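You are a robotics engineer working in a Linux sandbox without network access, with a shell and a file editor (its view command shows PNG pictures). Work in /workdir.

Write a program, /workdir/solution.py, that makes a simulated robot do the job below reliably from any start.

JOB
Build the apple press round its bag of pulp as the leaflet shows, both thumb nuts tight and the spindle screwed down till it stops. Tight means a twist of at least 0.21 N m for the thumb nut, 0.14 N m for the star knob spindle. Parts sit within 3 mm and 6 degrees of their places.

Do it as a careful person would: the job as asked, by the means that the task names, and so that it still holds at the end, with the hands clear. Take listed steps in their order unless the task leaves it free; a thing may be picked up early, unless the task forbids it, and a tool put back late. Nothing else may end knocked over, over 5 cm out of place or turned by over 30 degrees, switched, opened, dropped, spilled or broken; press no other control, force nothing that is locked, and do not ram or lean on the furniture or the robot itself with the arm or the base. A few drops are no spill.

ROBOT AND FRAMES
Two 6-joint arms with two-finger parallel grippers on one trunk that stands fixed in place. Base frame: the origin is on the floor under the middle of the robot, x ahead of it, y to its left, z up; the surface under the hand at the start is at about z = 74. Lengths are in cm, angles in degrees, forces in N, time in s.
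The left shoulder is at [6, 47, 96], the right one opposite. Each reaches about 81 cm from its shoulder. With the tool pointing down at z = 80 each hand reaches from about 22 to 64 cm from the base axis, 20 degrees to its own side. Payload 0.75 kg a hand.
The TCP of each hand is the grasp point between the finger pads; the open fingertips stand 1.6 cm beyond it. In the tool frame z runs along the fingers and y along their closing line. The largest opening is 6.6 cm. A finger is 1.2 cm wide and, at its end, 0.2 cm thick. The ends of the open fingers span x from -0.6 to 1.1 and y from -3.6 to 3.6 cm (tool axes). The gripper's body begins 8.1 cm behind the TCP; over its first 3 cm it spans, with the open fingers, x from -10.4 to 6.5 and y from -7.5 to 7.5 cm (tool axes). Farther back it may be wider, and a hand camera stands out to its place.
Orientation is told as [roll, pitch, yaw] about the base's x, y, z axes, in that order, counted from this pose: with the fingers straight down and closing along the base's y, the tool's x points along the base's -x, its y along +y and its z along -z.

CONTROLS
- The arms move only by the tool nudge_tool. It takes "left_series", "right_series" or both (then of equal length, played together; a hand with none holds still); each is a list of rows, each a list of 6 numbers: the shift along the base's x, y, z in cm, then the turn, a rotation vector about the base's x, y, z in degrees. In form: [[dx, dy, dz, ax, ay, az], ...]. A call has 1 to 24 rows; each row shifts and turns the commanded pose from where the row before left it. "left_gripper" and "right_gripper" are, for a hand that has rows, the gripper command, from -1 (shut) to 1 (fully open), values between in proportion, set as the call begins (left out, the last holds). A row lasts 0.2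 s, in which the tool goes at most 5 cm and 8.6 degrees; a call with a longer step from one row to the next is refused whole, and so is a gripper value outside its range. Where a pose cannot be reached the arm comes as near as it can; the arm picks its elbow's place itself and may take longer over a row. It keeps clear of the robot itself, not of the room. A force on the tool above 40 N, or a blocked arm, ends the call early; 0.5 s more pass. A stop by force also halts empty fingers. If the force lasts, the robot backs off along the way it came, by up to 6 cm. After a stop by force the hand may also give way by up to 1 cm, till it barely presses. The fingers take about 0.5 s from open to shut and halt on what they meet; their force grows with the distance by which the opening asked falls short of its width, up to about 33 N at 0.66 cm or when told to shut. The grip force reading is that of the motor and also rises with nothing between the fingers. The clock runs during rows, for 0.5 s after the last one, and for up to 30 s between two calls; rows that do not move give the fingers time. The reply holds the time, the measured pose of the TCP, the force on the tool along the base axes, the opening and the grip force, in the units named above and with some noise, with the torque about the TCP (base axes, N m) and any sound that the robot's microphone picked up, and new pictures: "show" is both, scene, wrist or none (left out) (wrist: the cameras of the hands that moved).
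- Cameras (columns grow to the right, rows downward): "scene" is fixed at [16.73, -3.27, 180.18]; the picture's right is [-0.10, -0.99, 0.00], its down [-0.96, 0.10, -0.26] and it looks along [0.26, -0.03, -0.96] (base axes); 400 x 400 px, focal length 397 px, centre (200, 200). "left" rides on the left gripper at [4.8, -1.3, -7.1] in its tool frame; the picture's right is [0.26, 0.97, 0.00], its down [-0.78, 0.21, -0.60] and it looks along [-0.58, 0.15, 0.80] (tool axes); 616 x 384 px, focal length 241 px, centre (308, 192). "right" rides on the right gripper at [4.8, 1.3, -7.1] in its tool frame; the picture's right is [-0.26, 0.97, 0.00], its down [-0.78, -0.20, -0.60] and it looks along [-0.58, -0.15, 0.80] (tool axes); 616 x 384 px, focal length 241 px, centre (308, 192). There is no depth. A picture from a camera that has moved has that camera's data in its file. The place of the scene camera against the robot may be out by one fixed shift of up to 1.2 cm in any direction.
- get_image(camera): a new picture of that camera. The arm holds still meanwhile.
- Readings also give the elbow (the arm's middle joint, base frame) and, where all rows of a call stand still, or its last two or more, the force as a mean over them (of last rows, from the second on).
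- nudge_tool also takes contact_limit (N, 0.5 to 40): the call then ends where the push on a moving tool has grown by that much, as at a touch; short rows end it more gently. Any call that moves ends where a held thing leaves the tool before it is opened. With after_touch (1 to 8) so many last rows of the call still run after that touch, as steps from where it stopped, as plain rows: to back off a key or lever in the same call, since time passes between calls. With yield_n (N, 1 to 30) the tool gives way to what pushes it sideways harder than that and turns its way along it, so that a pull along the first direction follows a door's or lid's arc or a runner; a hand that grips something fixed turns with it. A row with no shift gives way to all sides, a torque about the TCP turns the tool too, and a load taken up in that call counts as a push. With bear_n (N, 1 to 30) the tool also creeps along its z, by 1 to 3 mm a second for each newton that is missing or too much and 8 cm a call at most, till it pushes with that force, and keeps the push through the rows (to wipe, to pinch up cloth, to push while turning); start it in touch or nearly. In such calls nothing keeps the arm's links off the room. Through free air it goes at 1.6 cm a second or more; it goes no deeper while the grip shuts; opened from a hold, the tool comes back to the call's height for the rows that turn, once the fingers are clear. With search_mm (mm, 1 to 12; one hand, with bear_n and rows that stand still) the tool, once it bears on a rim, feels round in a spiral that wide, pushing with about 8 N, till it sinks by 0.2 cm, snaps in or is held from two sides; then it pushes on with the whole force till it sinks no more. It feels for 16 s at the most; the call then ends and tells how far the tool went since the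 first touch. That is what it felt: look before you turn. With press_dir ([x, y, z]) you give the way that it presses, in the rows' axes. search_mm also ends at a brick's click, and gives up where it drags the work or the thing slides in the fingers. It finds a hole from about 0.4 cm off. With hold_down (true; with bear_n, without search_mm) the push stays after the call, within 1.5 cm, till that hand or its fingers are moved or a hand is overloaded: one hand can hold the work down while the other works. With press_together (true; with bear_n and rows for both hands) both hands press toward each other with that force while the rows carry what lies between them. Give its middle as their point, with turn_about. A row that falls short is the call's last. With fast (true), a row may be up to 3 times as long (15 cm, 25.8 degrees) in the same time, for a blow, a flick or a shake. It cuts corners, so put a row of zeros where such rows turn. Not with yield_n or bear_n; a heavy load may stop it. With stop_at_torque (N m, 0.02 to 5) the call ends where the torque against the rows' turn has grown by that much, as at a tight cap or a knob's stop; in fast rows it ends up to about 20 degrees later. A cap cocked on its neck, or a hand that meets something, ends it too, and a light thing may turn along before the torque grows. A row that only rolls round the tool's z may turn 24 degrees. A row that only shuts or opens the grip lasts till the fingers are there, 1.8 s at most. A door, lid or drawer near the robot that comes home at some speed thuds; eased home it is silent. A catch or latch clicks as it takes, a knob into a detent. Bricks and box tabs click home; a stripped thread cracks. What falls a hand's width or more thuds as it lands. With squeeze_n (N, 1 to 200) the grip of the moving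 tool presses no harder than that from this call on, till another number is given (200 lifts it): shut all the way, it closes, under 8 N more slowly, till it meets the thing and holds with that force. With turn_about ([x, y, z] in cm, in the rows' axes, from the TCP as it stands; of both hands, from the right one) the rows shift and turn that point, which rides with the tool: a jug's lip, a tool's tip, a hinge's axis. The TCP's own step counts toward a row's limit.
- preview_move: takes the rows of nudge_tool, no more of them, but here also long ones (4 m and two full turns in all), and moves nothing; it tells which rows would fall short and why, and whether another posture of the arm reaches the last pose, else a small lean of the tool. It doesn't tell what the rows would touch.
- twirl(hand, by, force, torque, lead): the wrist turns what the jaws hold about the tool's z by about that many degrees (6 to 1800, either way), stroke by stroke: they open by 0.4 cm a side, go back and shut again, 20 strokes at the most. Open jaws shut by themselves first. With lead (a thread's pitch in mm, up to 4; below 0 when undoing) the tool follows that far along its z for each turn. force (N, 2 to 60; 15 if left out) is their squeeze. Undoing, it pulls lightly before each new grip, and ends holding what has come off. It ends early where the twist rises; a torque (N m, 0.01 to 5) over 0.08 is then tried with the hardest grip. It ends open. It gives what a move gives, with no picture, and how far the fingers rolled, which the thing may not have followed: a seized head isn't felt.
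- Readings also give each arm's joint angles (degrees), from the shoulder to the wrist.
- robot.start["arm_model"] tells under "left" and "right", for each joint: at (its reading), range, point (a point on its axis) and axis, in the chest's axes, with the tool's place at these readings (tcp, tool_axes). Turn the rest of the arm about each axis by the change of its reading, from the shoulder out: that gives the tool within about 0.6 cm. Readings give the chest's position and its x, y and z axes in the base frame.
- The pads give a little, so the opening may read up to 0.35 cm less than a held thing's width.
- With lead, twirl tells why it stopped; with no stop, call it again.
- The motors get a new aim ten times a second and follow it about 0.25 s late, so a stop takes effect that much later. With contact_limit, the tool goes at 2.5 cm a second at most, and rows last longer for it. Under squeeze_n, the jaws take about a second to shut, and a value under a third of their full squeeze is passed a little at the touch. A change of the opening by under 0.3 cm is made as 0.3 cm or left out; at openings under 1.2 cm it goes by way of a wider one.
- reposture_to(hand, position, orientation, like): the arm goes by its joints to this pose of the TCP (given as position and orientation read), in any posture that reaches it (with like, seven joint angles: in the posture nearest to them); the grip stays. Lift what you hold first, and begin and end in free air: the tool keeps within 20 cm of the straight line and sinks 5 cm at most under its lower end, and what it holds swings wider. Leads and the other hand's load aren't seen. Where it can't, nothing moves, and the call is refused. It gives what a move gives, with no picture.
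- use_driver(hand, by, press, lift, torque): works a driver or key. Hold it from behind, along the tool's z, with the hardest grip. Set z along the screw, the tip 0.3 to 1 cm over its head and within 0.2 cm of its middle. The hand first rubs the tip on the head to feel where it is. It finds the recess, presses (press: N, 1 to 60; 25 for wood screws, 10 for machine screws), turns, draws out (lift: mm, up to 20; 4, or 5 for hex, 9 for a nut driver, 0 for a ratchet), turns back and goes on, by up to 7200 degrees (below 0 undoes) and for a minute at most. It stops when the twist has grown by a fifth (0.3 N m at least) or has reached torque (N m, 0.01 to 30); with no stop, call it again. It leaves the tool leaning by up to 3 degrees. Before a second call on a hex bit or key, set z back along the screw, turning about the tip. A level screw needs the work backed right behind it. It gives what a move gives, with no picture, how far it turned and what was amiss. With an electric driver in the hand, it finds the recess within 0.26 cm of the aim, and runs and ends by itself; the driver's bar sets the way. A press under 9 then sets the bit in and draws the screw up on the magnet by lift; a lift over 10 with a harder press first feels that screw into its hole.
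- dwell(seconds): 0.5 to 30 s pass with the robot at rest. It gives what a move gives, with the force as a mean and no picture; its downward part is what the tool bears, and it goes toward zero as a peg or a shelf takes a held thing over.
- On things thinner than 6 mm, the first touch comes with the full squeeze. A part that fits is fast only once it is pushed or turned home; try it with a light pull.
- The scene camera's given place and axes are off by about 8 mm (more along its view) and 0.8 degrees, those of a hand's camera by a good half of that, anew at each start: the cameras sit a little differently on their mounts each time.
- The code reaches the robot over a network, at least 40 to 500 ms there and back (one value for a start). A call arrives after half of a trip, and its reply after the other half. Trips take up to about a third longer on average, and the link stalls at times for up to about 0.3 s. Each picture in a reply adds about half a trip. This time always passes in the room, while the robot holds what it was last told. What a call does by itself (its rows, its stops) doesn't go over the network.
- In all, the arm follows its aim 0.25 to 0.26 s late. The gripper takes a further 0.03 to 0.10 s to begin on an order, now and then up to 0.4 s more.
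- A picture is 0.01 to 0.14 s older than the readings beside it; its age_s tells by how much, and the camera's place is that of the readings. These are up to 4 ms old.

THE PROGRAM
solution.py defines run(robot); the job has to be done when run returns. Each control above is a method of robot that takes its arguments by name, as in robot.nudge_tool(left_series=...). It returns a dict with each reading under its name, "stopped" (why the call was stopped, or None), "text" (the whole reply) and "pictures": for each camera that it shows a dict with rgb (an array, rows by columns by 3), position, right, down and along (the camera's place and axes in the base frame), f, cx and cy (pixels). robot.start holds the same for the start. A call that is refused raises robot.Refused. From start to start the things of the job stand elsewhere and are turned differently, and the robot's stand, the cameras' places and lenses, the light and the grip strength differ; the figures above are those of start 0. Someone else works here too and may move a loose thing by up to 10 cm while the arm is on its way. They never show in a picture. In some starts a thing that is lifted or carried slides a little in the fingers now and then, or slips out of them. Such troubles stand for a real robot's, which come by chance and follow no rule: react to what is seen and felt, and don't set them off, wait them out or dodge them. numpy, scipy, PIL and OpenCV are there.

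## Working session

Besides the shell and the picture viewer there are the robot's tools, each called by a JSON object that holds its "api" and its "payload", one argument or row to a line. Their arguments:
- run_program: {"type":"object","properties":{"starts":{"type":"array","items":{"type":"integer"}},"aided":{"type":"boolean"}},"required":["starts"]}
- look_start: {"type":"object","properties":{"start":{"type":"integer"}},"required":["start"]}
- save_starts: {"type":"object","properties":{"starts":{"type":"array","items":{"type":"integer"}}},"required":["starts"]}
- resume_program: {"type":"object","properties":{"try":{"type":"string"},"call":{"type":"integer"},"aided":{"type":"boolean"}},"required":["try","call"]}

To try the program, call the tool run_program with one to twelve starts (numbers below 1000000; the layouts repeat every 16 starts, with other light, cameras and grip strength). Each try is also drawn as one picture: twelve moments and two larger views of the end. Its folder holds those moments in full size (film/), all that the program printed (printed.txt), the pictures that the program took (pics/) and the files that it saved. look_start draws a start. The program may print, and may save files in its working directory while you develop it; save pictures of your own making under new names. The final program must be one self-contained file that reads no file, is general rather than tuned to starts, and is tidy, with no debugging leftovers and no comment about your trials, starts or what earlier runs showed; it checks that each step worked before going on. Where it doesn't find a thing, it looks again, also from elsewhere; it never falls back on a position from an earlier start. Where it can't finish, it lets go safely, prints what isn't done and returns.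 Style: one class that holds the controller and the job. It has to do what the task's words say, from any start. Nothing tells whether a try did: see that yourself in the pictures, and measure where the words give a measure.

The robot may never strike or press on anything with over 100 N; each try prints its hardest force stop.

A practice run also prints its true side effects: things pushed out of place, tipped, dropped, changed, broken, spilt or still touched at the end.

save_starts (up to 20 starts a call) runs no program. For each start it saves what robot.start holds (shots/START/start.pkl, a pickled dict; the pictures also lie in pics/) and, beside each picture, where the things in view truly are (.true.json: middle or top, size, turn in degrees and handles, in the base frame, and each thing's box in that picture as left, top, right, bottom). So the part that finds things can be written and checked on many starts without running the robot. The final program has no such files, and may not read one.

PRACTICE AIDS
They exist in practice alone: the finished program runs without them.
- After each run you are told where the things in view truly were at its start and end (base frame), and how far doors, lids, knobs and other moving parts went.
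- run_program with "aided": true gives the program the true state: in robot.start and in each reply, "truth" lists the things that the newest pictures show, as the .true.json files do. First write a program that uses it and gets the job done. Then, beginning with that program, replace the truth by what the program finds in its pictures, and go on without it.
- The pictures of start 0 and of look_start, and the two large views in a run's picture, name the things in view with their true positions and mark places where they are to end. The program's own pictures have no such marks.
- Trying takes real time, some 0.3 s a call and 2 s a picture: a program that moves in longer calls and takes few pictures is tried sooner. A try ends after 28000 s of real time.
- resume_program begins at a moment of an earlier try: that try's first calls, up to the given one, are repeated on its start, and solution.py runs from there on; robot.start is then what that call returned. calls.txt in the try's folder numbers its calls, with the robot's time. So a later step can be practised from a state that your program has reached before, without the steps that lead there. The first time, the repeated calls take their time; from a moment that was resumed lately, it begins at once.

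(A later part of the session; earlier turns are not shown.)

```bash
cd /workdir; awk '/^STEP 10/{f=1} /^STEP 13/{f=0} f' runs/057_start112/log.txt | grep -v "fix \|\[s[0-9]\|review\|NOW\|^grip\|^watch" | cut -c1-150 | head -150
```

```text
STEP 10 hoop
touch -1.5635598714900532 right [ 0.27  0.23 -0.93]
upright [-0.16 -0.18 -0.45] [4.  2.4 6.6]
upright [-0.14 -0.08 -0.51] [8.7 6.  2. ]
upright [ 0.09 -0.01  0.36] [-0.2 -0.1 -4.6]
MOVE hoop right w1.82 h2.15 t0 cost 1.3 drop 0.00 [-15.5 -21.8   0.9]->[ 0.   0.  10.6]
part [ 0.    0.02 -0.03  0.39 -0.67 -0.  ] 0.81 165
   TRUE hoop free 1 [-15.5 -21.8   1.8] minus est [0.02 0.03 0.04] 0 yaw 13.0 10.0
shut 1.65 1.82 [0.11 0.05 0.15]
lift [-0.06 -0.   -0.23] 1.65 [-1.3 -1.1 -4.6]
   TRUE hoop held 2 [ 0.   0.  13.8] minus est [0.01 0.01 0.02] 1 yaw 91.0 89.7
enter [0. 0. 0.] [0. 0. 0.] [-0.06  0.13 -0.18] [2.2 0.4 0.2]
   TRUE hoop held 2 [-0.1  0.2 11.7] minus est [ 0.03  0.06 -0.01] 0 yaw 91.0 89.8
seat [-0.13  0.15  0.23] (0, 0, 0) [ 2.2  1.7 -0.4]
   TRUE hoop held 2 [ 0.1  0.5 11.5] minus est [-0.01  0.07 -0.03] 1 yaw 91.0 90.2
seat [0.12 0.43 0.05] [0. 0. 0.] [3.3 5.2 8.2]
   TRUE hoop held 2 [ 0.   0.2 11.5] minus est [ 0.02  0.02 -0.01] 1 yaw 91.0 90.0
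seat [-0.01  0.18  0.03] [-0.09 -0.21  0.  ] [1.  3.3 5. ]
   TRUE hoop held 2 [ 0.   0.3 11.5] minus est [ 0.01  0.03 -0.02] 1 yaw 91.0 90.1
seat [-0.    0.28  0.04] [-0.08 -0.34  0.  ] [4.9 5.3 9.5]
part [ 0.01  0.22 -0.    0.19  0.02  0.  ] 0.78 363
   TRUE hoop free 2 [ 0.   0.3 11.5] minus est [-0.01  0.08  0.02] 0 yaw 91.0 90.0
MOVE hoop right w1.82 h2.18 t12 cost 1.0 drop 0.00 [ 0.   0.2 10.6]->[ 0.   0.  10.6]
part [-0.01 -0.01 -0.   -0.52  0.    0.  ] 0.71 90
   TRUE hoop free 1 [ 0.   0.3 11.5] minus est [-0.    0.09  0.03] 0 yaw 91.0 40.0
shut 1.67 1.82 [ 0.03 -0.01  0.22]
lift [0.11 0.01 0.45] 1.67 [-0.9  0.2 -5.1]
   TRUE hoop held 2 [-0.1  0.1 14.1] minus est [-0.03 -0.01  0.03] 1 yaw 32.0 160.7
enter [0. 0. 0.] [0. 0. 0.] [-0.02 -0.01 -0.22] [0.5 0.9 0.9]
   TRUE hoop held 2 [ 0.2 -0.1 11.9] minus est [ 0.02 -0.01 -0.03] 0 yaw 31.0 159.9
seat [ 0.18 -0.09  0.45] (0, 0, 0) [0.4 0.2 0.5]
   TRUE hoop held 2 [ 0.2  0.1 11.5] minus est [0.02 0.02 0.01] 0 yaw 31.0 160.1
seat [0.19 0.09 0.01] [0. 0. 0.] [1.6 1.8 3.6]
   TRUE hoop held 2 [ 0.2  0.  11.5] minus est [ 0.04 -0.02  0.02] 0 yaw 31.0 159.8
seat [0.16 0.03 0.  ] [-0.13 -0.06  0.  ] [4.7 6.2 5.4]
   TRUE hoop held 2 [ 0.2 -0.1 11.5] minus est [ 0.05 -0.02  0.03] 0 yaw 31.0 159.5
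seat [ 0.15 -0.07 -0.01] [-0.24 -0.08  0.  ] [ 0.2 -2.2  3.1]
part [ 0.19 -0.08 -0.02  0.21 -0.05  0.  ] 0.79 287
   TRUE hoop free 2 [ 0.2  0.  11.5] minus est [0.01 0.08 0.04] 0 yaw 31.0 160.0
MOVE hoop right w1.82 h2.17 t6 cost 1.1 drop 0.00 [ 0.2 -0.1 10.6]->[ 0.   0.  10.6]
part [0.01 0.01 0.02 0.49 0.02 0.  ] 0.73 170
   TRUE hoop free 1 [ 0.2  0.  11.5] minus est [-0.    0.08  0.02] 0 yaw 31.0 70.0
shut 1.63 1.82 [ 0.03 -0.    0.18]
lift [0.08 0.09 0.29] 1.63 [-0.5  0.1 -4.5]
   TRUE hoop held 2 [ 0.   0.5 13.7] minus est [-0.01  0.05 -0.08] 1 yaw 55.0 90.1
enter [0. 0. 0.] [0. 0. 0.] [ 0.05  0.09 -0.21] [2.6 1.1 1.3]
   TRUE hoop held 2 [ 0.   0.3 11.8] minus est [-0.03  0.08 -0.01] 1 yaw 55.0 90.2
seat [0.04 0.21 0.33] (0, 0, 0) [-0.1  0.6  0.4]
   TRUE hoop held 2 [ 0.1  0.3 11.5] minus est [ 0.03  0.01 -0.01] 0 yaw 54.0 90.1
seat [0.07 0.3  0.03] [0. 0. 0.] [2.9 3.  3.9]
   TRUE hoop held 2 [ 0.   0.4 11.5] minus est [-0.04  0.02 -0.05] 1 yaw 55.0 89.8
seat [0.05 0.38 0.07] [-0.05 -0.21  0.  ] [5.  6.2 7. ]
   TRUE hoop held 2 [ 0.   0.3 11.6] minus est [0.05 0.05 0.04] 1 yaw 56.0 90.3
seat [-0.03  0.26  0.08] [-0.09 -0.42  0.  ] [3.7 7.1 7.7]
part [-0.01  0.3   0.02  0.15  0.08 -0.  ] 0.76 367
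   TRUE hoop free 2 [ 0.   0.3 11.5] minus est [ 0.01 -0.   -0.  ] 0 yaw 55.0 90.0
MOVE hoop right w1.82 h2.18 t12 cost 1.0 drop 0.00 [-0.   0.3 10.6]->[ 0.   0.  10.6]
part [-0.02 -0.04 -0.01 -0.56 -0.02  0.  ] 0.71 90
   TRUE hoop free 1 [ 0.   0.3 11.5] minus est [0.03 0.03 0.01] 0 yaw 55.0 40.0
shut 1.69 1.82 [-0.05 -0.1  -0.02]
lift [-0.    0.08  0.09] 1.67 [ 1.3  1.1 -4.7]
   TRUE hoop held 2 [ 0.2  0.1 14. ] minus est [ 0.04  0.02 -0.04] 1 yaw -6.0 160.0
enter [0. 0. 0.] [0. 0. 0.] [ 0.11  0.07 -0.07] [0.6 0.7 0.5]
   TRUE hoop held 2 [ 0.1 -0.1 11.7] minus est [ 0.08  0.05 -0.02] 0 yaw -6.0 159.5
seat [ 0.03 -0.15  0.24] (0, 0, 0) [ 1.3 -0.6 -0.2]
   TRUE hoop held 2 [ 0.4  0.  11.5] minus est [ 0.03  0.02 -0.02] 0 yaw -6.0 159.5
seat [ 0.37 -0.01  0.04] [0. 0. 0.] [1.3 2.  4.6]
   TRUE hoop held 2 [ 0.3  0.  11.5] minus est [0.08 0.05 0.  ] 0 yaw -6.0 159.8
seat [ 0.22 -0.04  0.02] [-0.21  0.01  0.  ] [4.2 3.5 7.2]
   TRUE hoop held 2 [ 0.2  0.  11.6] minus est [0.09 0.03 0.04] 1 yaw -6.0 159.4
seat [ 0.12 -0.02  0.08] [-0.36  0.03  0.  ] [6.3 4.7 6.2]
part [ 0.13 -0.08 -0.    0.16 -0.05  0.  ] 0.77 295
   TRUE hoop free 2 [ 0.2  0.  11.5] minus est [0.07 0.09 0.02] 0 yaw -6.0 160.0
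CHECKPOINT step10 955 cpu 127 clock 1330.4
STEP 11 bag
MOVE bag right w2.35 h8.18 t12 cost 1.0 drop 0.00 [ -7.  -36.1   0.9]->[0.  0.  3.5]
part [-0.03  0.02 -0.   -0.01  0.46 -0.  ] 0.7 94
   TRUE bag free 1 [ -7.  -36.1   4.9] minus est [ 0.01  0.02 -0.03] 0 yaw -95.0 24.0
shut 2.29 2.35 [ 0.04 -0.02  0.11]
lift [-0.09  0.11 -0.16] 2.29 [-0.6 -0.6 -6.9]
   TRUE bag held 2 [ 0.1 -0.1 17.3] minus est [0.01 0.08 0.03] 1 yaw -66.0 48.9
enter [0. 0. 0.] [0. 0. 0.] [ 0.03  0.09 -0.08] [ 1.3  1.3 -0.1]
   TRUE bag held 2 [0.  0.3 7.9] minus est [-0.05  0.01 -0.  ] 0 yaw -64.0 50.4
seat [0.1  0.33 0.38] (0, 0, 0) [ 1.   3.  -1.1]
   TRUE bag held 2 [0.1 0.3 7.5] minus est [ 0.02 -0.03  0.  ] 0 yaw -64.0 50.1
seat [ 0.07  0.35 -0.03] [0. 0. 0.] [1.1 2.8 4.7]
   TRUE bag held 2 [0.2 0.2 7.5] minus est [-0.01  0.02  0.02] 0 yaw -64.0 50.2
seat [ 0.21  0.23 -0.05] [-0.05 -0.21  0.  ] [-0.3  1.2  1.7]
   TRUE bag held 2 [0.2 0.  7.5] minus est [-0.07 -0.03 -0.01] 0 yaw -65.0 49.8
seat [ 0.32  0.08 -0.01] [-0.2  -0.37  0.  ] [7.  7.2 3.9]
part [ 0.24 -0.04 -0.04  0.   -0.06 -0.  ] 0.65 109
   TRUE bag free 2 [0.3 0.  7.5] minus est [0.07 0.04 0.01] 0 yaw -65.0 50.0
MOVE bag right w2.35 h8.18 t18 cost 0.7 drop 0.00 [ 0.2 -0.   3.5]->[0.  0.  3.5]
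part [ 0.13  0.08  0.01  0.73 -0.72  0.  ] 0.66 61
   TRUE bag free 1 [0.3 0.  7.5] minus est [-0.01  0.01  0.  ] 0 yaw -65.0 50.0
shut 2.27 2.35 [0.03 0.06 0.06]
lift [0.09 0.14 0.41] 2.24 [ 0.4 -0.1 -6.5]
   TRUE bag held 2 [-0.1  0.  16.9] minus est [-0.09 -0.11  0.1 ] 1 yaw -65.0 49.6
enter [0. 0. 0.] [0. 0. 0.] [-0.    0.05 -0.16] [ 1.2  0.6 -1.1]
   TRUE bag held 2 [0.2 0.2 8.2] minus est [0.03 0.08 0.  ] 1 yaw -64.0 50.0
seat [0.17 0.02 0.67] (0, 0, 0) [1.4 1.1 0.2]
   TRUE bag held 2 [0.1 0.3 7.5] minus est [-0.03  0.03 -0.  ] 1 yaw -64.0 50.1
seat [ 0.1   0.22 -0.02] [0. 0. 0.] [-1.5 -0.6  2.1]
   TRUE bag held 2 [0.2 0.3 7.5] minus est [ 0.    0.06 -0.  ] 1 yaw -64.0 50.1
seat [ 0.19  0.23 -0.02] [-0.07 -0.16  0.  ] [1.5 2.6 5.2]
   TRUE bag held 2 [0.2 0.3 7.5] minus est [ 0.02  0.06 -0.01] 1 yaw -64.0 50.3
seat [ 0.17  0.21 -0.02] [-0.2  -0.32  0.  ] [2.8 5.3 2.7]
part [ 0.14  0.27 -0.01 -0.01 -0.11  0.  ] 0.66 104
   TRUE bag free 2 [0.1 0.3 7.5] minus est [-0.03  0.03 -0.01] 0 yaw -64.0 50.0
MOVE bag right w2.35 h8.18 t18 cost 0.7 drop 0.00 [0.1 0.3 3.5]->[0.  0.  3.5]
part [ 0.07  0.05 -0.    0.28 -0.6   0.  ] 0.65 65
   TRUE bag free 1 [0.1 0.3 7.5] minus est [-0.05  0.   -0.01] 0 yaw -64.0 50.0
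shut 2.27 2.35 [-0.04 -0.04  0.06]
lift [0.16 0.16 0.41] 2.24 [ 0.   0.3 -7.7]
   TRUE bag held 2 [-0.2  0.  17.4] minus est [-0.01  0.1   0.02] 0 yaw -62.0 49.7
enter [0. 0. 0.] [0. 0. 0.] [ 0.01  0.07 -0.12] [ 0.8  0.4 -0.2]
   TRUE bag held 2 [0.2 0.4 8.3] minus est [-0.    0.06  0.02] 0 yaw -62.0 50.1
seat [0.21 0.35 0.75] (0, 0, 0) [-0.3 -1.9  2.7]
   TRUE bag held 2 [0.3 0.3 8.3] minus est [ 0.01 -0.05  0.07] 0 yaw -62.0 49.9
seat [0.3  0.34 0.71] [0. 0. 0.] [-3.6 -6.4 17.1]
   TRUE bag held 2 [0.2 0.3 8.2] minus est [-0.04  0.17  0.06] 0 yaw -62.0 49.7
seat [0.26 0.09 0.62] [-0.21 -0.21  0.  ] [-4.5 -4.5 19.1]
   TRUE bag held 2 [0.3 0.2 7.5] minus est [0.01 0.   0.02] 0 yaw -62.0 49.7
seat [ 0.32  0.18 -0.04] [-0.39 -0.27  0.  ] [ 0.1 -2.   8.4]
part [ 0.19  0.18 -0.02 -0.02 -0.07 -0.  ] 0.68 93
   TRUE bag free 2 [0.2 0.2 7.5] minus est [ 0.02  0.02 -0.01] 0 yaw -62.0 50.0
MOVE bag right w2.35 h8.18 t18 cost 0.7 drop 0.00 [0.2 0.2 3.5]->[0.  0.  3.5]
part [ 0.09  0.05  0.    0.51 -0.71  0.  ] 0.66 62
   TRUE bag free 1 [0.2 0.2 7.5] minus est [-0.02  0.01 -0.01] 0 yaw -62.0 50.0
shut 2.22 2.35 [ 0.11  0.08 -0.01]
lift [0.16 0.15 0.21] 2.22 [ 0.2  0.1 -7.2]
   TRUE bag held 2 [-0.1  0.  17.2] minus est [-0.06 -0.01  0.1 ] 1 yaw -62.0 49.7
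enter [0. 0. 0.] [0. 0. 0.] [ 0.02 -0.05  0.01] [1.6 0.9 0.1]
   TRUE bag held 2 [0.1 0.2 8.2] minus est [-0.06  0.01 -0.03] 0 yaw -62.0 49.8
seat [0.17 0.21 0.7 ] (0, 0, 0) [ 1.7  1.5 -0.1]
   TRUE bag held 2 [0.2 0.2 7.5] minus est [0.04 0.   0.01] 0 yaw -62.0 49.7
seat [ 0.18  0.2  -0.03] [0. 0. 0.] [-2.8 -3.   1.4]
   TRUE bag held 2 [0.2 0.3 7.6] minus est [-0.11 -0.11  0.02] 2 yaw -62.0 50.2
seat [0.32 0.39 0.05] [-0.13 -0.14  0.  ] [1.8 1.8 4.1]
   TRUE bag held 2 [0.1 0.3 7.5] minus est [-0.09 -0.03  0.03] 0 yaw -62.0 49.9
seat [ 0.23  0.38 -0.05] [-0.34 -0.35  0.  ] [5.7 5.8 3.3]
   TRUE bag held 2 [ 0.1  0.1 16.8] minus est [0.02 0.02 0.02] 1 yaw -62.0 49.5
enter [0. 0. 0.] [0. 0. 0.] [0.02 0.08 0.01] [0.7 1.  0.4]
   TRUE bag held 2 [0.3 0.2 7.9] minus est [-0.02 -0.03  0.08] 1 yaw -62.0 49.9
seat [0.31 0.17 0.3 ] (0, 0, 0) [ 0.9  1.4 -0.3]
   TRUE bag held 2 [0.1 0.3 7.5] minus est [-0.1  -0.07  0.04] 0 yaw -62.0 49.8
seat [ 0.26  0.43 -0.06] [0. 0. 0.] [0.7 3.7 2.8]
   TRUE bag held 2 [0.  0.2 7.5] minus est [-0.02  0.06 -0.01] 1 yaw -61.0 50.1
seat [ 0.02  0.13 -0.01] [-0.18 -0.21  0.  ] [1.8 3.4 5.3]
part [-0.11  0.16 -0.02  0.04 -0.08 -0.  ] 0.69 82
```

```bash
cd /workdir; cat src/e_ctl.py
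```

```text
# ---------------------------------------------------------------- controller and job

FINGER_SKIN = skin(FINGER[:1], 0.45), skin(FINGER[1:], 1.0)
HAND_CORNERS = np.vstack([solid.corners for solid in FINGER[:1] + PALM + camera_body("left")])
BACK_OFF = 3.5  # how far behind a hold the approach begins
SPARE, WIDE_SPARE, LET_GO = 1.1, 1.4, 0.6  # opening beyond the part: to take, screw, release
EMPTY = 0.4  # fingers that shut further than this hold nothing
LIGHT_SQUEEZE, FULL_SQUEEZE = 10, 200
ARM_GAP, CARRY_HEIGHT, HALT_PRICE = 2.5, 25, 2.0
DETOURS = (0, 4), (0, 8), (3, 7), (0, 13), (5, 12), (10, 4), (10, 16), (18, 12), (16, 24), (30, 0)
MISS_WEIGHTS = np.array([1, 1, 0.3, 0.07, 0.07, 0.07])
RELUCTANCE = np.array([0.08, 0.12, 0.09, 0.03, 0.03, 0.02])  # of each joint, in fine moves
SIGHT = unit(np.array([-0.27, 0.0, 1.0]))  # a hand camera's line of sight between the fingers
SURVEY = [(0, -4, 0, 20), (0, 0, 45, 35), (-2, 0, -45, 5), (-12, 0, 10, -5), (6, 8, -10, 40),
          (-12, 18, 0, -10), (8, 20, -30, 10), (14, 30, 0, 25), (2, 32, 40, -10),
          (-14, 38, 0, -10), (4, 45, -20, 5), (0, 12, 70, 45)]  # x, y, heading and tilt
CALIBRATION_DOUBT = np.array([1.5, 1.5, 1.5, 4, 4, 4] + [3] * 3 + [2] * 3 + [0.15] * 3 + [0.3] * 3)
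FINE_DOUBT, BOLD_DOUBT, WIDE_DOUBT = np.repeat([(0.08, 0.12), (0.3, 0.6), (1.5, 3)], 3, axis=1)
FIX_NOISE = np.diag(np.square([0.02] * 3 + [0.04] * 3))
NO_SHIFT = np.zeros((1, 3))
CELL, CELL_GRID, PROBE = 0.4, (116, 290), 1.0  # a map of the table, at PROBE over it
CELLS = grid(-21.6 + CELL * np.arange(CELL_GRID[0]), -58 + CELL * np.arange(CELL_GRID[1]), [PROBE])
CELLS[:, Z] += BOARD_TOP * on_board(CELLS)


class PressBuilder:
    """Steers both arms, keeps track of the parts and builds the press."""

    def __init__(self, robot):
        self.robot = robot
        self.troubles = (RuntimeError, ValueError, robot.Refused)
        self.chance = np.random.default_rng(0)
        self.base = EYE
        self.fixed = fixtures()
        self.parts = [new_part(STAVE, holder_place(holder).pose) for holder in HOLDERS]
        self.arms = {hand: Rec(
            aim=None, trim=np.zeros(6), calibration=np.zeros(18), fixes=[],
            mount=camera_mount(hand), held=None, grip=None, gauge=0.0,
            palm=skin(PALM + camera_body(hand), 1.1)) for hand in SIDE}
        self.note_reply(robot.start)
        for arm in self.arms.values():
            arm.aim = arm.joints + sag(arm.joints)

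    # -- readings and the arms' model

    def note_reply(self, reply):
        for hand, arm in self.arms.items():
            pose = shift(*reply[f"{hand}_position"])
            turn = Rotation.from_euler("xyz", reply[f"{hand}_orientation"], degrees=True)
            pose[:3, :3] = turn.as_matrix()
            arm.joints = unchain(hand, inv(shoulder(hand)) @ pose @ spin(Y, 180))
            arm.width = reply[f"{hand}_grip_width"]
            arm.force = np.array(reply[f"{hand}_contact_force"])  #dbg
            arm.torque = np.array(reply[f"{hand}_ft_torque"])  #dbg
        return reply

    def call(self, control, **arguments):
        return self.note_reply(getattr(self.robot, control)(**arguments))

    def nudge(self, hand, rows, **options):
        return self.call("nudge_tool", **{f"{hand}_series": rows}, **options)

    def ends(self, hand, calibration=None):
        """The calibrated shoulder pose, joint offsets and tool offset."""
        c = self.arms[hand].calibration if calibration is None else calibration
        return self.base @ shoulder(hand) @ motion(c[6:12]), c[:6], motion(c[12:])

    def tool(self, hand, joints=None, calibration=None):
        """Where the tool truly is at these joint readings (by default, the newest)."""
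        root, offsets, flange = self.ends(hand, calibration)
        joints = self.arms[hand].joints if joints is None else joints
        return root @ chain(hand, joints + offsets)[1] @ flange

    def joints_for(self, hand, tool):
        """The joint readings at which the tool truly has this pose."""
        root, offsets, flange = self.ends(hand)
        return unchain(hand, inv(root) @ tool @ inv(flange)) - offsets

    def spine(self, hand, joints):
        """The elbow, the wrist and the back of the gripper."""
        root, offsets, _ = self.ends(hand)
        elbow, tool = [root @ pose for pose in chain(hand, joints + offsets)]
        return np.concatenate([elbow[..., None, :3, 3],
                               moved(tool, np.array([[0, 0, -20.0], [0, 0, -17.0]]))], -2)

    def body(self, hand, joints=None, width=None):
        """The arm and its gripper as a shape."""
        arm = self.arms[hand]
        joints = arm.joints if joints is None else joints
        elbow, wrist, back = self.spine(hand, joints)
        gripper = mirrored(FINGER, arm.width if width is None else width) + PALM + camera_body(hand)
        return placed(gripper, self.tool(hand, joints)) + link(elbow, wrist) + link(wrist, back)

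    # -- what stands where

    def hand_with(self, part):
        return next((hand for hand, arm in self.arms.items() if arm.held is part), None)

    def pose_of(self, part):
        hand = self.hand_with(part)
        return self.tool(hand) @ self.arms[hand].grip if hand else part.pose

    def things(self, leave_out=None):
        """Table and board, then the other fixtures, then every part whose place is known."""
        shape = list(self.fixed)
        for part in self.parts:
            if part.pose is not None and part is not leave_out:
                shape += placed(part.kind.shape, self.pose_of(part))
        return shape

    def clearance(self, hand, joints, obstacles, width=None, load=None, cap=2.0):
        """The least gap from the arm, and the points `load` that it carries, to the obstacles."""
        arm, joints = self.arms[hand], np.reshape(joints, (-1, 6))
        sets = [(arm.palm, 0.6)] + ([] if load is None else [(load, 0.0)])
        for points, pad in zip(FINGER_SKIN, (0.0, 0.4)):
            one = points + (0, (arm.width if width is None else width) / 2, 0)
            sets.append((np.vstack([one, one * (1, -1, 1)]), pad))
        local = np.vstack([points for points, _ in sets])
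        pads = np.concatenate([np.full(len(points), pad) for points, pad in sets])
        gaps = distance(obstacles, moved(self.tool(hand, joints), local).reshape(-1, 3), cap + 0.6)
        elbow, wrist, back = np.moveaxis(self.spine(hand, joints), 1, 0)
        axis = np.stack([back] + [wrist + (elbow - wrist) * k / 12 for k in range(13)], 1)
        links = distance(obstacles, axis.reshape(-1, 3), cap + LINK_RADIUS) - LINK_RADIUS
        return np.minimum((gaps.reshape(len(joints), -1) - pads).min(1),
                          links.reshape(len(joints), -1).min(1))

    def load_of(self, hand):
        """Points all over the held part, in the tool frame."""
        arm = self.arms[hand]
        return None if arm.held is None else moved(arm.grip, arm.held.kind.skin)

    # -- moving

    def send(self, hand, aims, twist=None):
        """Runs the arm through these joint commands. Tells whether the twist limit ended that."""
        arm, rows = self.arms[hand], []
        poses = chain(hand, np.vstack([arm.aim, aims]))[1]
        before = arm.joints  #dbg
        for row in step_between(poses[:-1], poses[1:]):
            count = int(max(norm(row[:3]) / 4.5, norm(row[3:]) / 8)) + 1
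            rows += [(row / count).tolist()] * count
        options = {"stop_at_torque": twist} if twist else {}
        for first in range(0, len(rows), 24):
            reply = self.nudge(hand, rows[first:first + 24], **options)
            if reply["stopped"] or any("out of reach" in key for key in reply):
                arm.aim, cause = arm.joints + sag(arm.joints) + arm.trim, str(reply["stopped"])
                if twist and ("torque" in cause or "left the tool" in cause):
                    return "torque" in cause
                raise RuntimeError(f"the {hand} arm stopped short: {cause}")
        rec("send", hand, arm.aim, np.array(aims), before, arm.joints, arm.trim, reply["clock"], arm.held is not None, arm.force)  #dbg
        arm.aim = np.array(aims[-1])
        return False

    def command_for(self, hand, joints):
        """The joint command at which the arm, with what it holds, comes to these readings."""
        held = self.arms[hand].held
        heights = chain(hand, joints[..., None, :] + np.eye(7, 6, -1))[1][..., Z, 3]
        levers = heights[..., 1:] - heights[..., :1]
        return joints + sag(joints) + (0 if held is None else held.kind.weight) * GIVE * levers

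    def follow(self, hand, path, twist=None):
        """Runs the arm on from path[0] through these readings, making up for sag and friction."""
        arm, way = self.arms[hand], np.diff(path, axis=0)
        if slack(path[-1]) < -6 or np.isnan(path).any():
            raise RuntimeError(f"the {hand} arm doesn't reach")
        idle = abs(way).max(0) < 0.12 * abs(way).max()
        push = np.clip(np.where(idle, (path[-1] - arm.joints) / 0.1, way / 0.02), -1, 1)
        return self.send(hand, self.command_for(hand, path[1:]) + arm.trim + FRICTION * push, twist)

    def sync(self, hand):
        """Sets the commanded pose to a known one. The hand has to be in free air."""
        arm = self.arms[hand]
        aim = self.command_for(hand, np.clip(arm.joints, JOINT_LOW, JOINT_HIGH))
        pose = shoulder(hand) @ chain(hand, aim)[1] @ spin(Y, 180)
        angles = Rotation.from_matrix(pose[:3, :3]).as_euler("xyz", degrees=True)
        try:
            self.call("reposture_to", hand=hand, position=pose[:3, 3].tolist(),
                      orientation=angles.tolist(), like=np.insert(aim, 2, 0).tolist())
        except self.robot.Refused:
            return
        arm.aim, arm.trim = aim, np.zeros(6)

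    def route(self, hand, goal, margin=1.2):
        """Way points to these joint readings that keep clear of everything, or None."""
        arm = self.arms[hand]
        things, other, load = self.things(arm.held), self.body(OTHER[hand]), self.load_of(hand)

        def gaps(joints):
            to_things = self.clearance(hand, joints, things, load=load, cap=margin)
            to_other = self.clearance(hand, joints, other, load=load, cap=margin + ARM_GAP)
            return np.array([to_things, to_other - ARM_GAP])

        ends = np.array([arm.joints, goal])
        tools, at_ends = self.tool(hand, ends), gaps(ends).clip(None, margin) - 0.15

        def clear(start, end):
            path = sweep(start, end, 1.5)
            away = cdist(self.tool(hand, path)[:, :3, 3], tools[:, :3, 3])
            need = np.minimum((at_ends[:, None] + 0.15 * away).min(2), margin - 0.1)
            return all((gaps(path[k::3]) >= need[:, k::3]).all() for k in range(min(3, len(path))))

        if at_ends[1, 1] < 0:
            return None
        way = list(ends) if clear(*ends) else self.detour(hand, ends, clear)
        if way is None:
            return None
        return (way if arm.held is None else self.lowered(hand, way, clear))[1:]

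    def detour(self, hand, ends, clear):
        """A free way between two postures, or None. It grows from both ends, upward and back."""
        ways, chance = [[[end]] for end in ends], np.random.default_rng(0)
        for turn in range(2 * len(DETOURS) + 200):
            own, far = ways[turn % 2], ways[1 - turn % 2]
            usual = turn < 2 * len(DETOURS)
            way = own[0 if usual else chance.integers(len(own))]
            tool = self.tool(hand, way[-1])
            back = unit((self.ends(hand)[0] - tool)[:3, 3] * (1, 1, 0))
            draw, rise = DETOURS[turn // 2] if usual else chance.uniform(0, 2.5 * len(way), 2)
            step = back * draw + (0, 0, rise) + (not usual) * chance.normal(0, (4, 4, 0))
            joints = self.joints_for(hand, shift(*step) @ tool) if draw < 30 else REST
            if slack(joints) > -3 and clear(way[-1], joints):
                own.append(way + [joints])
                for end in far if usual else far[-3:]:
                    if clear(joints, end[-1]):
                        return (own[-1] + end[::-1])[::-1 if turn % 2 else 1]
        return None

    def lowered(self, hand, way, clear):
        """The way with its high points drawn in, so that a part is carried low over the table."""
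        for share in 0.5, 0.5, 0.25, 0.25:
            for k in range(1, len(way) - 1):
                before, after = way[k - 1], way[k + 1]
                for toward in (before + after) / 2, before, after:
                    trial = way[k] + share * (toward - way[k])
                    was, now = self.tool(hand, np.array([way[k], trial]))[:, Z, 3]
                    lower = was > max(now, CARRY_HEIGHT)
                    if lower and clear(before, trial) and clear(trial, after):
                        way[k] = trial
        return way

    def make_way(self, hand, goal):
        """Way points to these joint readings, or None. The other arm gives way if it has to."""
        other = OTHER[hand]
        for margin in 1.8, 1.2, 0.6, 0.25:
            stops = self.route(hand, goal, margin)
            if stops is None and norm(self.arms[other].joints - REST) > 5:
                self.run_through(other, self.route(other, REST, margin) or [])
                stops = self.route(hand, goal, margin)
            if stops is not None:
                log("margin", margin) if margin < 1 else None  #dbg
                return stops
        return None

    def travel(self, hand, goal):
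        """Takes the arm through free air to these joint readings."""
        stops = self.make_way(hand, goal) if slack(goal) > -6 else None
        if stops is None:
            raise RuntimeError(f"there is no free way for the {hand} arm")
        self.run_through(hand, stops)
        self.sync(hand)

    def go_to(self, hand, tool):
        """Takes the arm through free air to this tool pose."""
        self.travel(hand, self.joints_for(hand, tool))

    def run_through(self, hand, stops):
        """Runs the arm from way point to way point, easing in and out."""
        arm = self.arms[hand]
        for stop in stops:
            count = len(sweep(arm.joints, stop, 4.0 if arm.held is None else 2.5)) + 2
            eased = (1 - np.cos(np.linspace(0, np.pi, count + 1)))[:, None] / 2
            self.follow(hand, arm.joints + (stop - arm.joints) * eased)

    def set_opening(self, hand, width, **options):
        command = np.interp(width, (0, 1.01, 2.11, 3.31, 4.99, OPEN), (-1, -0.7, -0.35, 0, 0.5, 1))
        self.nudge(hand, [[0.0] * 6], **{f"{hand}_gripper": float(command)}, **options)

    # -- looking

    def picture(self, camera):
        return view_of(self.robot.get_image(camera=camera)["pictures"][camera])

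    def snap(self, hand):
        """A picture from a hand's camera, posed by the arm's readings."""
        view, other = self.picture(hand), self.arms[OTHER[hand]]
        view.hand, view.width, view.other = hand, self.arms[hand].width, (other.joints, other.width)
        view.joints = unchain(hand, inv(shoulder(hand)) @ view.pose @ inv(camera_mount(hand)))
        self.arms[hand].joints = view.joints
        return self.posed(view)

    def posed(self, view, change=EYE):
        """Sets a view's camera, and the robot's parts before it, by the arm's calibration."""
        tool = inv(change) @ self.tool(view.hand, view.joints)
        view.pose = tool @ self.arms[view.hand].mount
        fingers = placed(mirrored(FINGER, view.width), tool)
        view.robot = fingers + self.body(OTHER[view.hand], *view.other)
        return view

    def fix(self, view, doubt, start=EYE, reaches=(2, 1.5, 1, 1)):
        """Places a camera by the edges of the fixtures."""
        others = placed(self.things()[len(self.fixed):], start)
        fit = align(placed(self.fixed, start), view.pose, [view], others, doubt, reaches)
        fit.change = fit.change @ start
        return fit

    def learn(self, view, fit):
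        """Keeps a camera fix for the arm's calibration."""
        firm = fit.firmness + 1e-3 * np.eye(6)
        rest = solve(firm, fit.six / np.square(fit.doubt)).clip(-0.5, 0.5)
        camera = inv(fit.change) @ view.pose @ inv(motion(rest))
        weight = np.linalg.cholesky(inv(inv(firm) + FIX_NOISE)).T
        self.arms[view.hand].fixes.append((view.joints, camera, weight))

    def calibrate(self, hand, rounds):
        """Fits joint offsets and the poses of shoulder and tool to the camera fixes."""
        arm = self.arms[hand]
        joints, cameras, weights = [np.array(column) for column in zip(*arm.fixes)]

        def misses(calibration):
            six = six_of(inv(cameras) @ self.tool(hand, joints, calibration) @ arm.mount)
            return (weights @ six[..., None])[..., 0]

        for _ in range(rounds):
            miss = misses(arm.calibration)
            trust = 1 / np.sqrt(1 + (miss ** 2).mean(1, keepdims=True) / 4)
            rates = np.array([((misses(arm.calibration + 0.01 * way) - miss) * trust).ravel() / 0.01
                              for way in np.eye(18)])
            prior = 1 / CALIBRATION_DOUBT ** 2
            pull = rates @ (miss * trust).ravel() + prior * arm.calibration
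            arm.calibration = arm.calibration - solve(rates @ rates.T + np.diag(prior), pull)

    def close_fix(self, view):
        """Places a camera whose pose is nearly known. None if too few fixtures are made out."""
        fine = self.fix(view, FINE_DOUBT)
        bold = self.fix(view, BOLD_DOUBT, reaches=(5, 4, 3, 2, 1.5, 1, 1))
        fit = bold if bold.share > fine.share + 0.07 and bold.count > 100 else fine
        log("  fix", view.hand, round(fit.share, 2), fit.count, fit.six, "BOLD %.2f" % fine.share if fit is bold else "")  #dbg
        return fit if fit.share > 0.4 and fit.count > 60 else None

    def settle(self, view):
        """Places a view's camera as exactly as the fixtures in it allow."""
        fit = self.close_fix(view)
        return self.posed(view, fit.change) if fit else view

    def look(self, *hands):
        """New pictures from these hands, each of which also refines the arm's calibration."""
        views = [self.snap(hand) for hand in hands]
        for view in views:
            fit = self.close_fix(view)
            if fit:
                self.learn(view, fit)
                self.posed(view, fit.change)
                self.calibrate(view.hand, 1)
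        return views

    def sight_poses(self, hand, target, headings, tilts, ranges):
        """Tool poses from which the camera has the target in the free part of its picture."""
        heading, tilt, away = grid(headings, tilts, ranges).T
        to_target = np.asarray(target) - self.ends(hand)[0][:3, 3]
        poses = pointing(heading + np.degrees(np.arctan2(to_target[Y], to_target[X])), tilt)
        reach = self.arms[hand].mount[:3, 3] + away[:, None] * SIGHT
        poses[:, :3, 3] = target - (poses[:, :3, :3] @ reach[..., None])[..., 0]
        return poses

    # -- getting one's bearings

    def wake(self):
        """Opens the hands and draws them up and back to their resting places."""
        for hand in SIDE:
            self.set_opening(hand, OPEN)
            high = self.joints_for(hand, shift(z=8) @ self.tool(hand))
            if self.tool(hand)[Z, 3] < TABLE_HEIGHT + 30 and slack(high) > 0:
                self.run_through(hand, [high])
            self.run_through(hand, [REST])
            self.sync(hand)

    def find_press(self):
        """Sets the press frame roughly, from the scene camera."""
        turns = shift(48, 0, TABLE_HEIGHT) @ spin(Z, span(20, 2))
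        shifts = grid(span(16, 0.4), span(24, 0.4), [0])
        for _ in range(3):
            view = self.picture("scene")
            view.robot = self.body("left") + self.body("right")
            poses = search(self.fixed, turns, shifts, [view], [], 2, 4, 300)
            fits = [align(placed(self.fixed, pose), pose, [view], [], [2] * 6) for pose in poses]
            fit, pose = max(zip(fits, poses), key=lambda pair: pair[0].share)
            if fit.share > 0.55:
                x, y, _, _, _, yaw = six_of(fit.change @ pose)
                self.base = inv(shift(x, y, TABLE_HEIGHT) @ spin(Z, yaw))
                self.fixed += placed(TRUNK, self.base)
                return
        raise LookupError("the press is not to be seen")

    def fit_mount(self, hand, views):
        """Finds how the camera sits on the gripper, from the fingers in its pictures."""
        mount, doubt = camera_mount(hand), [0.5] * 3 + [0.1] * 3
        own = [Rec(**{**vars(view), "pose": mount, "robot": [], "maps": {}}) for view in views]
        edges = finger_edges(views[0].width)
        starts = search(edges, [EYE], grid(*[span(1.3, 0.1)] * 3), own[:4], [], 2, 2, 60)
        fits = [align(placed(edges, start), mount, own, [], doubt, (5, 4, 3, 2, 1, 1))
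                for start in starts]
        fit, start = max(zip(fits, starts), key=lambda pair: pair[0].share)
        self.arms[hand].mount = inv(fit.change @ start) @ mount

    def wide_fix(self, view):
        """Places a camera whose pose is only roughly known."""
        fit = self.fix(view, WIDE_DOUBT, reaches=(4, 3, 2, 1.5, 1, 1))
        if fit.share < 0.7:
            frame = view.pose
            starts = search(self.fixed, frame @ spin(Z, span(10, 2)) @ inv(frame),
                            grid(span(6, 0.2), span(6, 0.2), span(1.5, 1.5)) @ frame[:3, :3].T,
                            [view], [], 2, 4)
            fits = [self.fix(view, WIDE_DOUBT, start, (6, 4, 3, 2, 1.5, 1, 1)) for start in starts]
            fit = max(fits + [fit], key=lambda one: one.share)
        return fit

    def survey_views(self, hand, spots):
        """Pictures of these spots, each given with a heading and a tilt for the hand."""
        views, (headings, tilts, ranges) = [], (span(30, 15), span(30, 5), (26, 30, 34))
        strain = norm((grid(headings, tilts, ranges) - (0, 0, 26)) * (0.4, 1, 2), axis=1)
        for x, y, heading, tilt in spots:
            poses = self.sight_poses(hand, (x, y, 0), heading + headings, tilt + tilts, ranges)
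            joints = self.joints_for(hand, poses)
            front = moved(poses, PALM[1].corners)[..., X].max(1)
            good = (slack(joints) > 5) & (poses[:, Z, 3] > 22) & (front < 15)
            for k in np.argsort(strain + 1e3 * ~good)[:8]:
                if good[k] and self.route(hand, joints[k], 2.0):
                    self.travel(hand, joints[k])
                    views.append(self.snap(hand))
                    break
        self.travel(hand, REST)
        return views

    def first_calibration(self, hand, views):
        """Calibrates an arm from scratch, the best fixes first. Tells whether that worked."""
        arm = self.arms[hand]
        self.fit_mount(hand, views)
        for spread in 0.03, 0.1, 0.3:
            fits = [self.wide_fix(self.posed(view)) for view in views]
            shares = np.array([fit.share * (fit.count > 150) for fit in fits])
            arm.fixes = []
            for k in np.flatnonzero(shares >= max(shares.max() - spread, min(0.55, shares.max()))):
                self.learn(views[k], fits[k])
            self.calibrate(hand, 4)
            log("calibration", hand, shares, len(arm.fixes))  #dbg
        return (shares > 0.58).sum() >= 6

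    def survey(self):
        """Calibrates both arms on the fixtures. Returns the pictures, which cover the table."""
        views = []
        for hand, side in SIDE.items():
            for turn in 0, 12, -12:
                own = self.survey_views(hand, [(x, -side * y, side * heading + turn, tilt)
                                               for x, y, heading, tilt in SURVEY])
                if self.first_calibration(hand, own):
                    break
                self.arms[hand].calibration = np.zeros(18)
            else:
                raise LookupError(f"the {hand} camera doesn't make out the press")
            views += own
        return [self.settle(self.posed(view)) for view in views]
```

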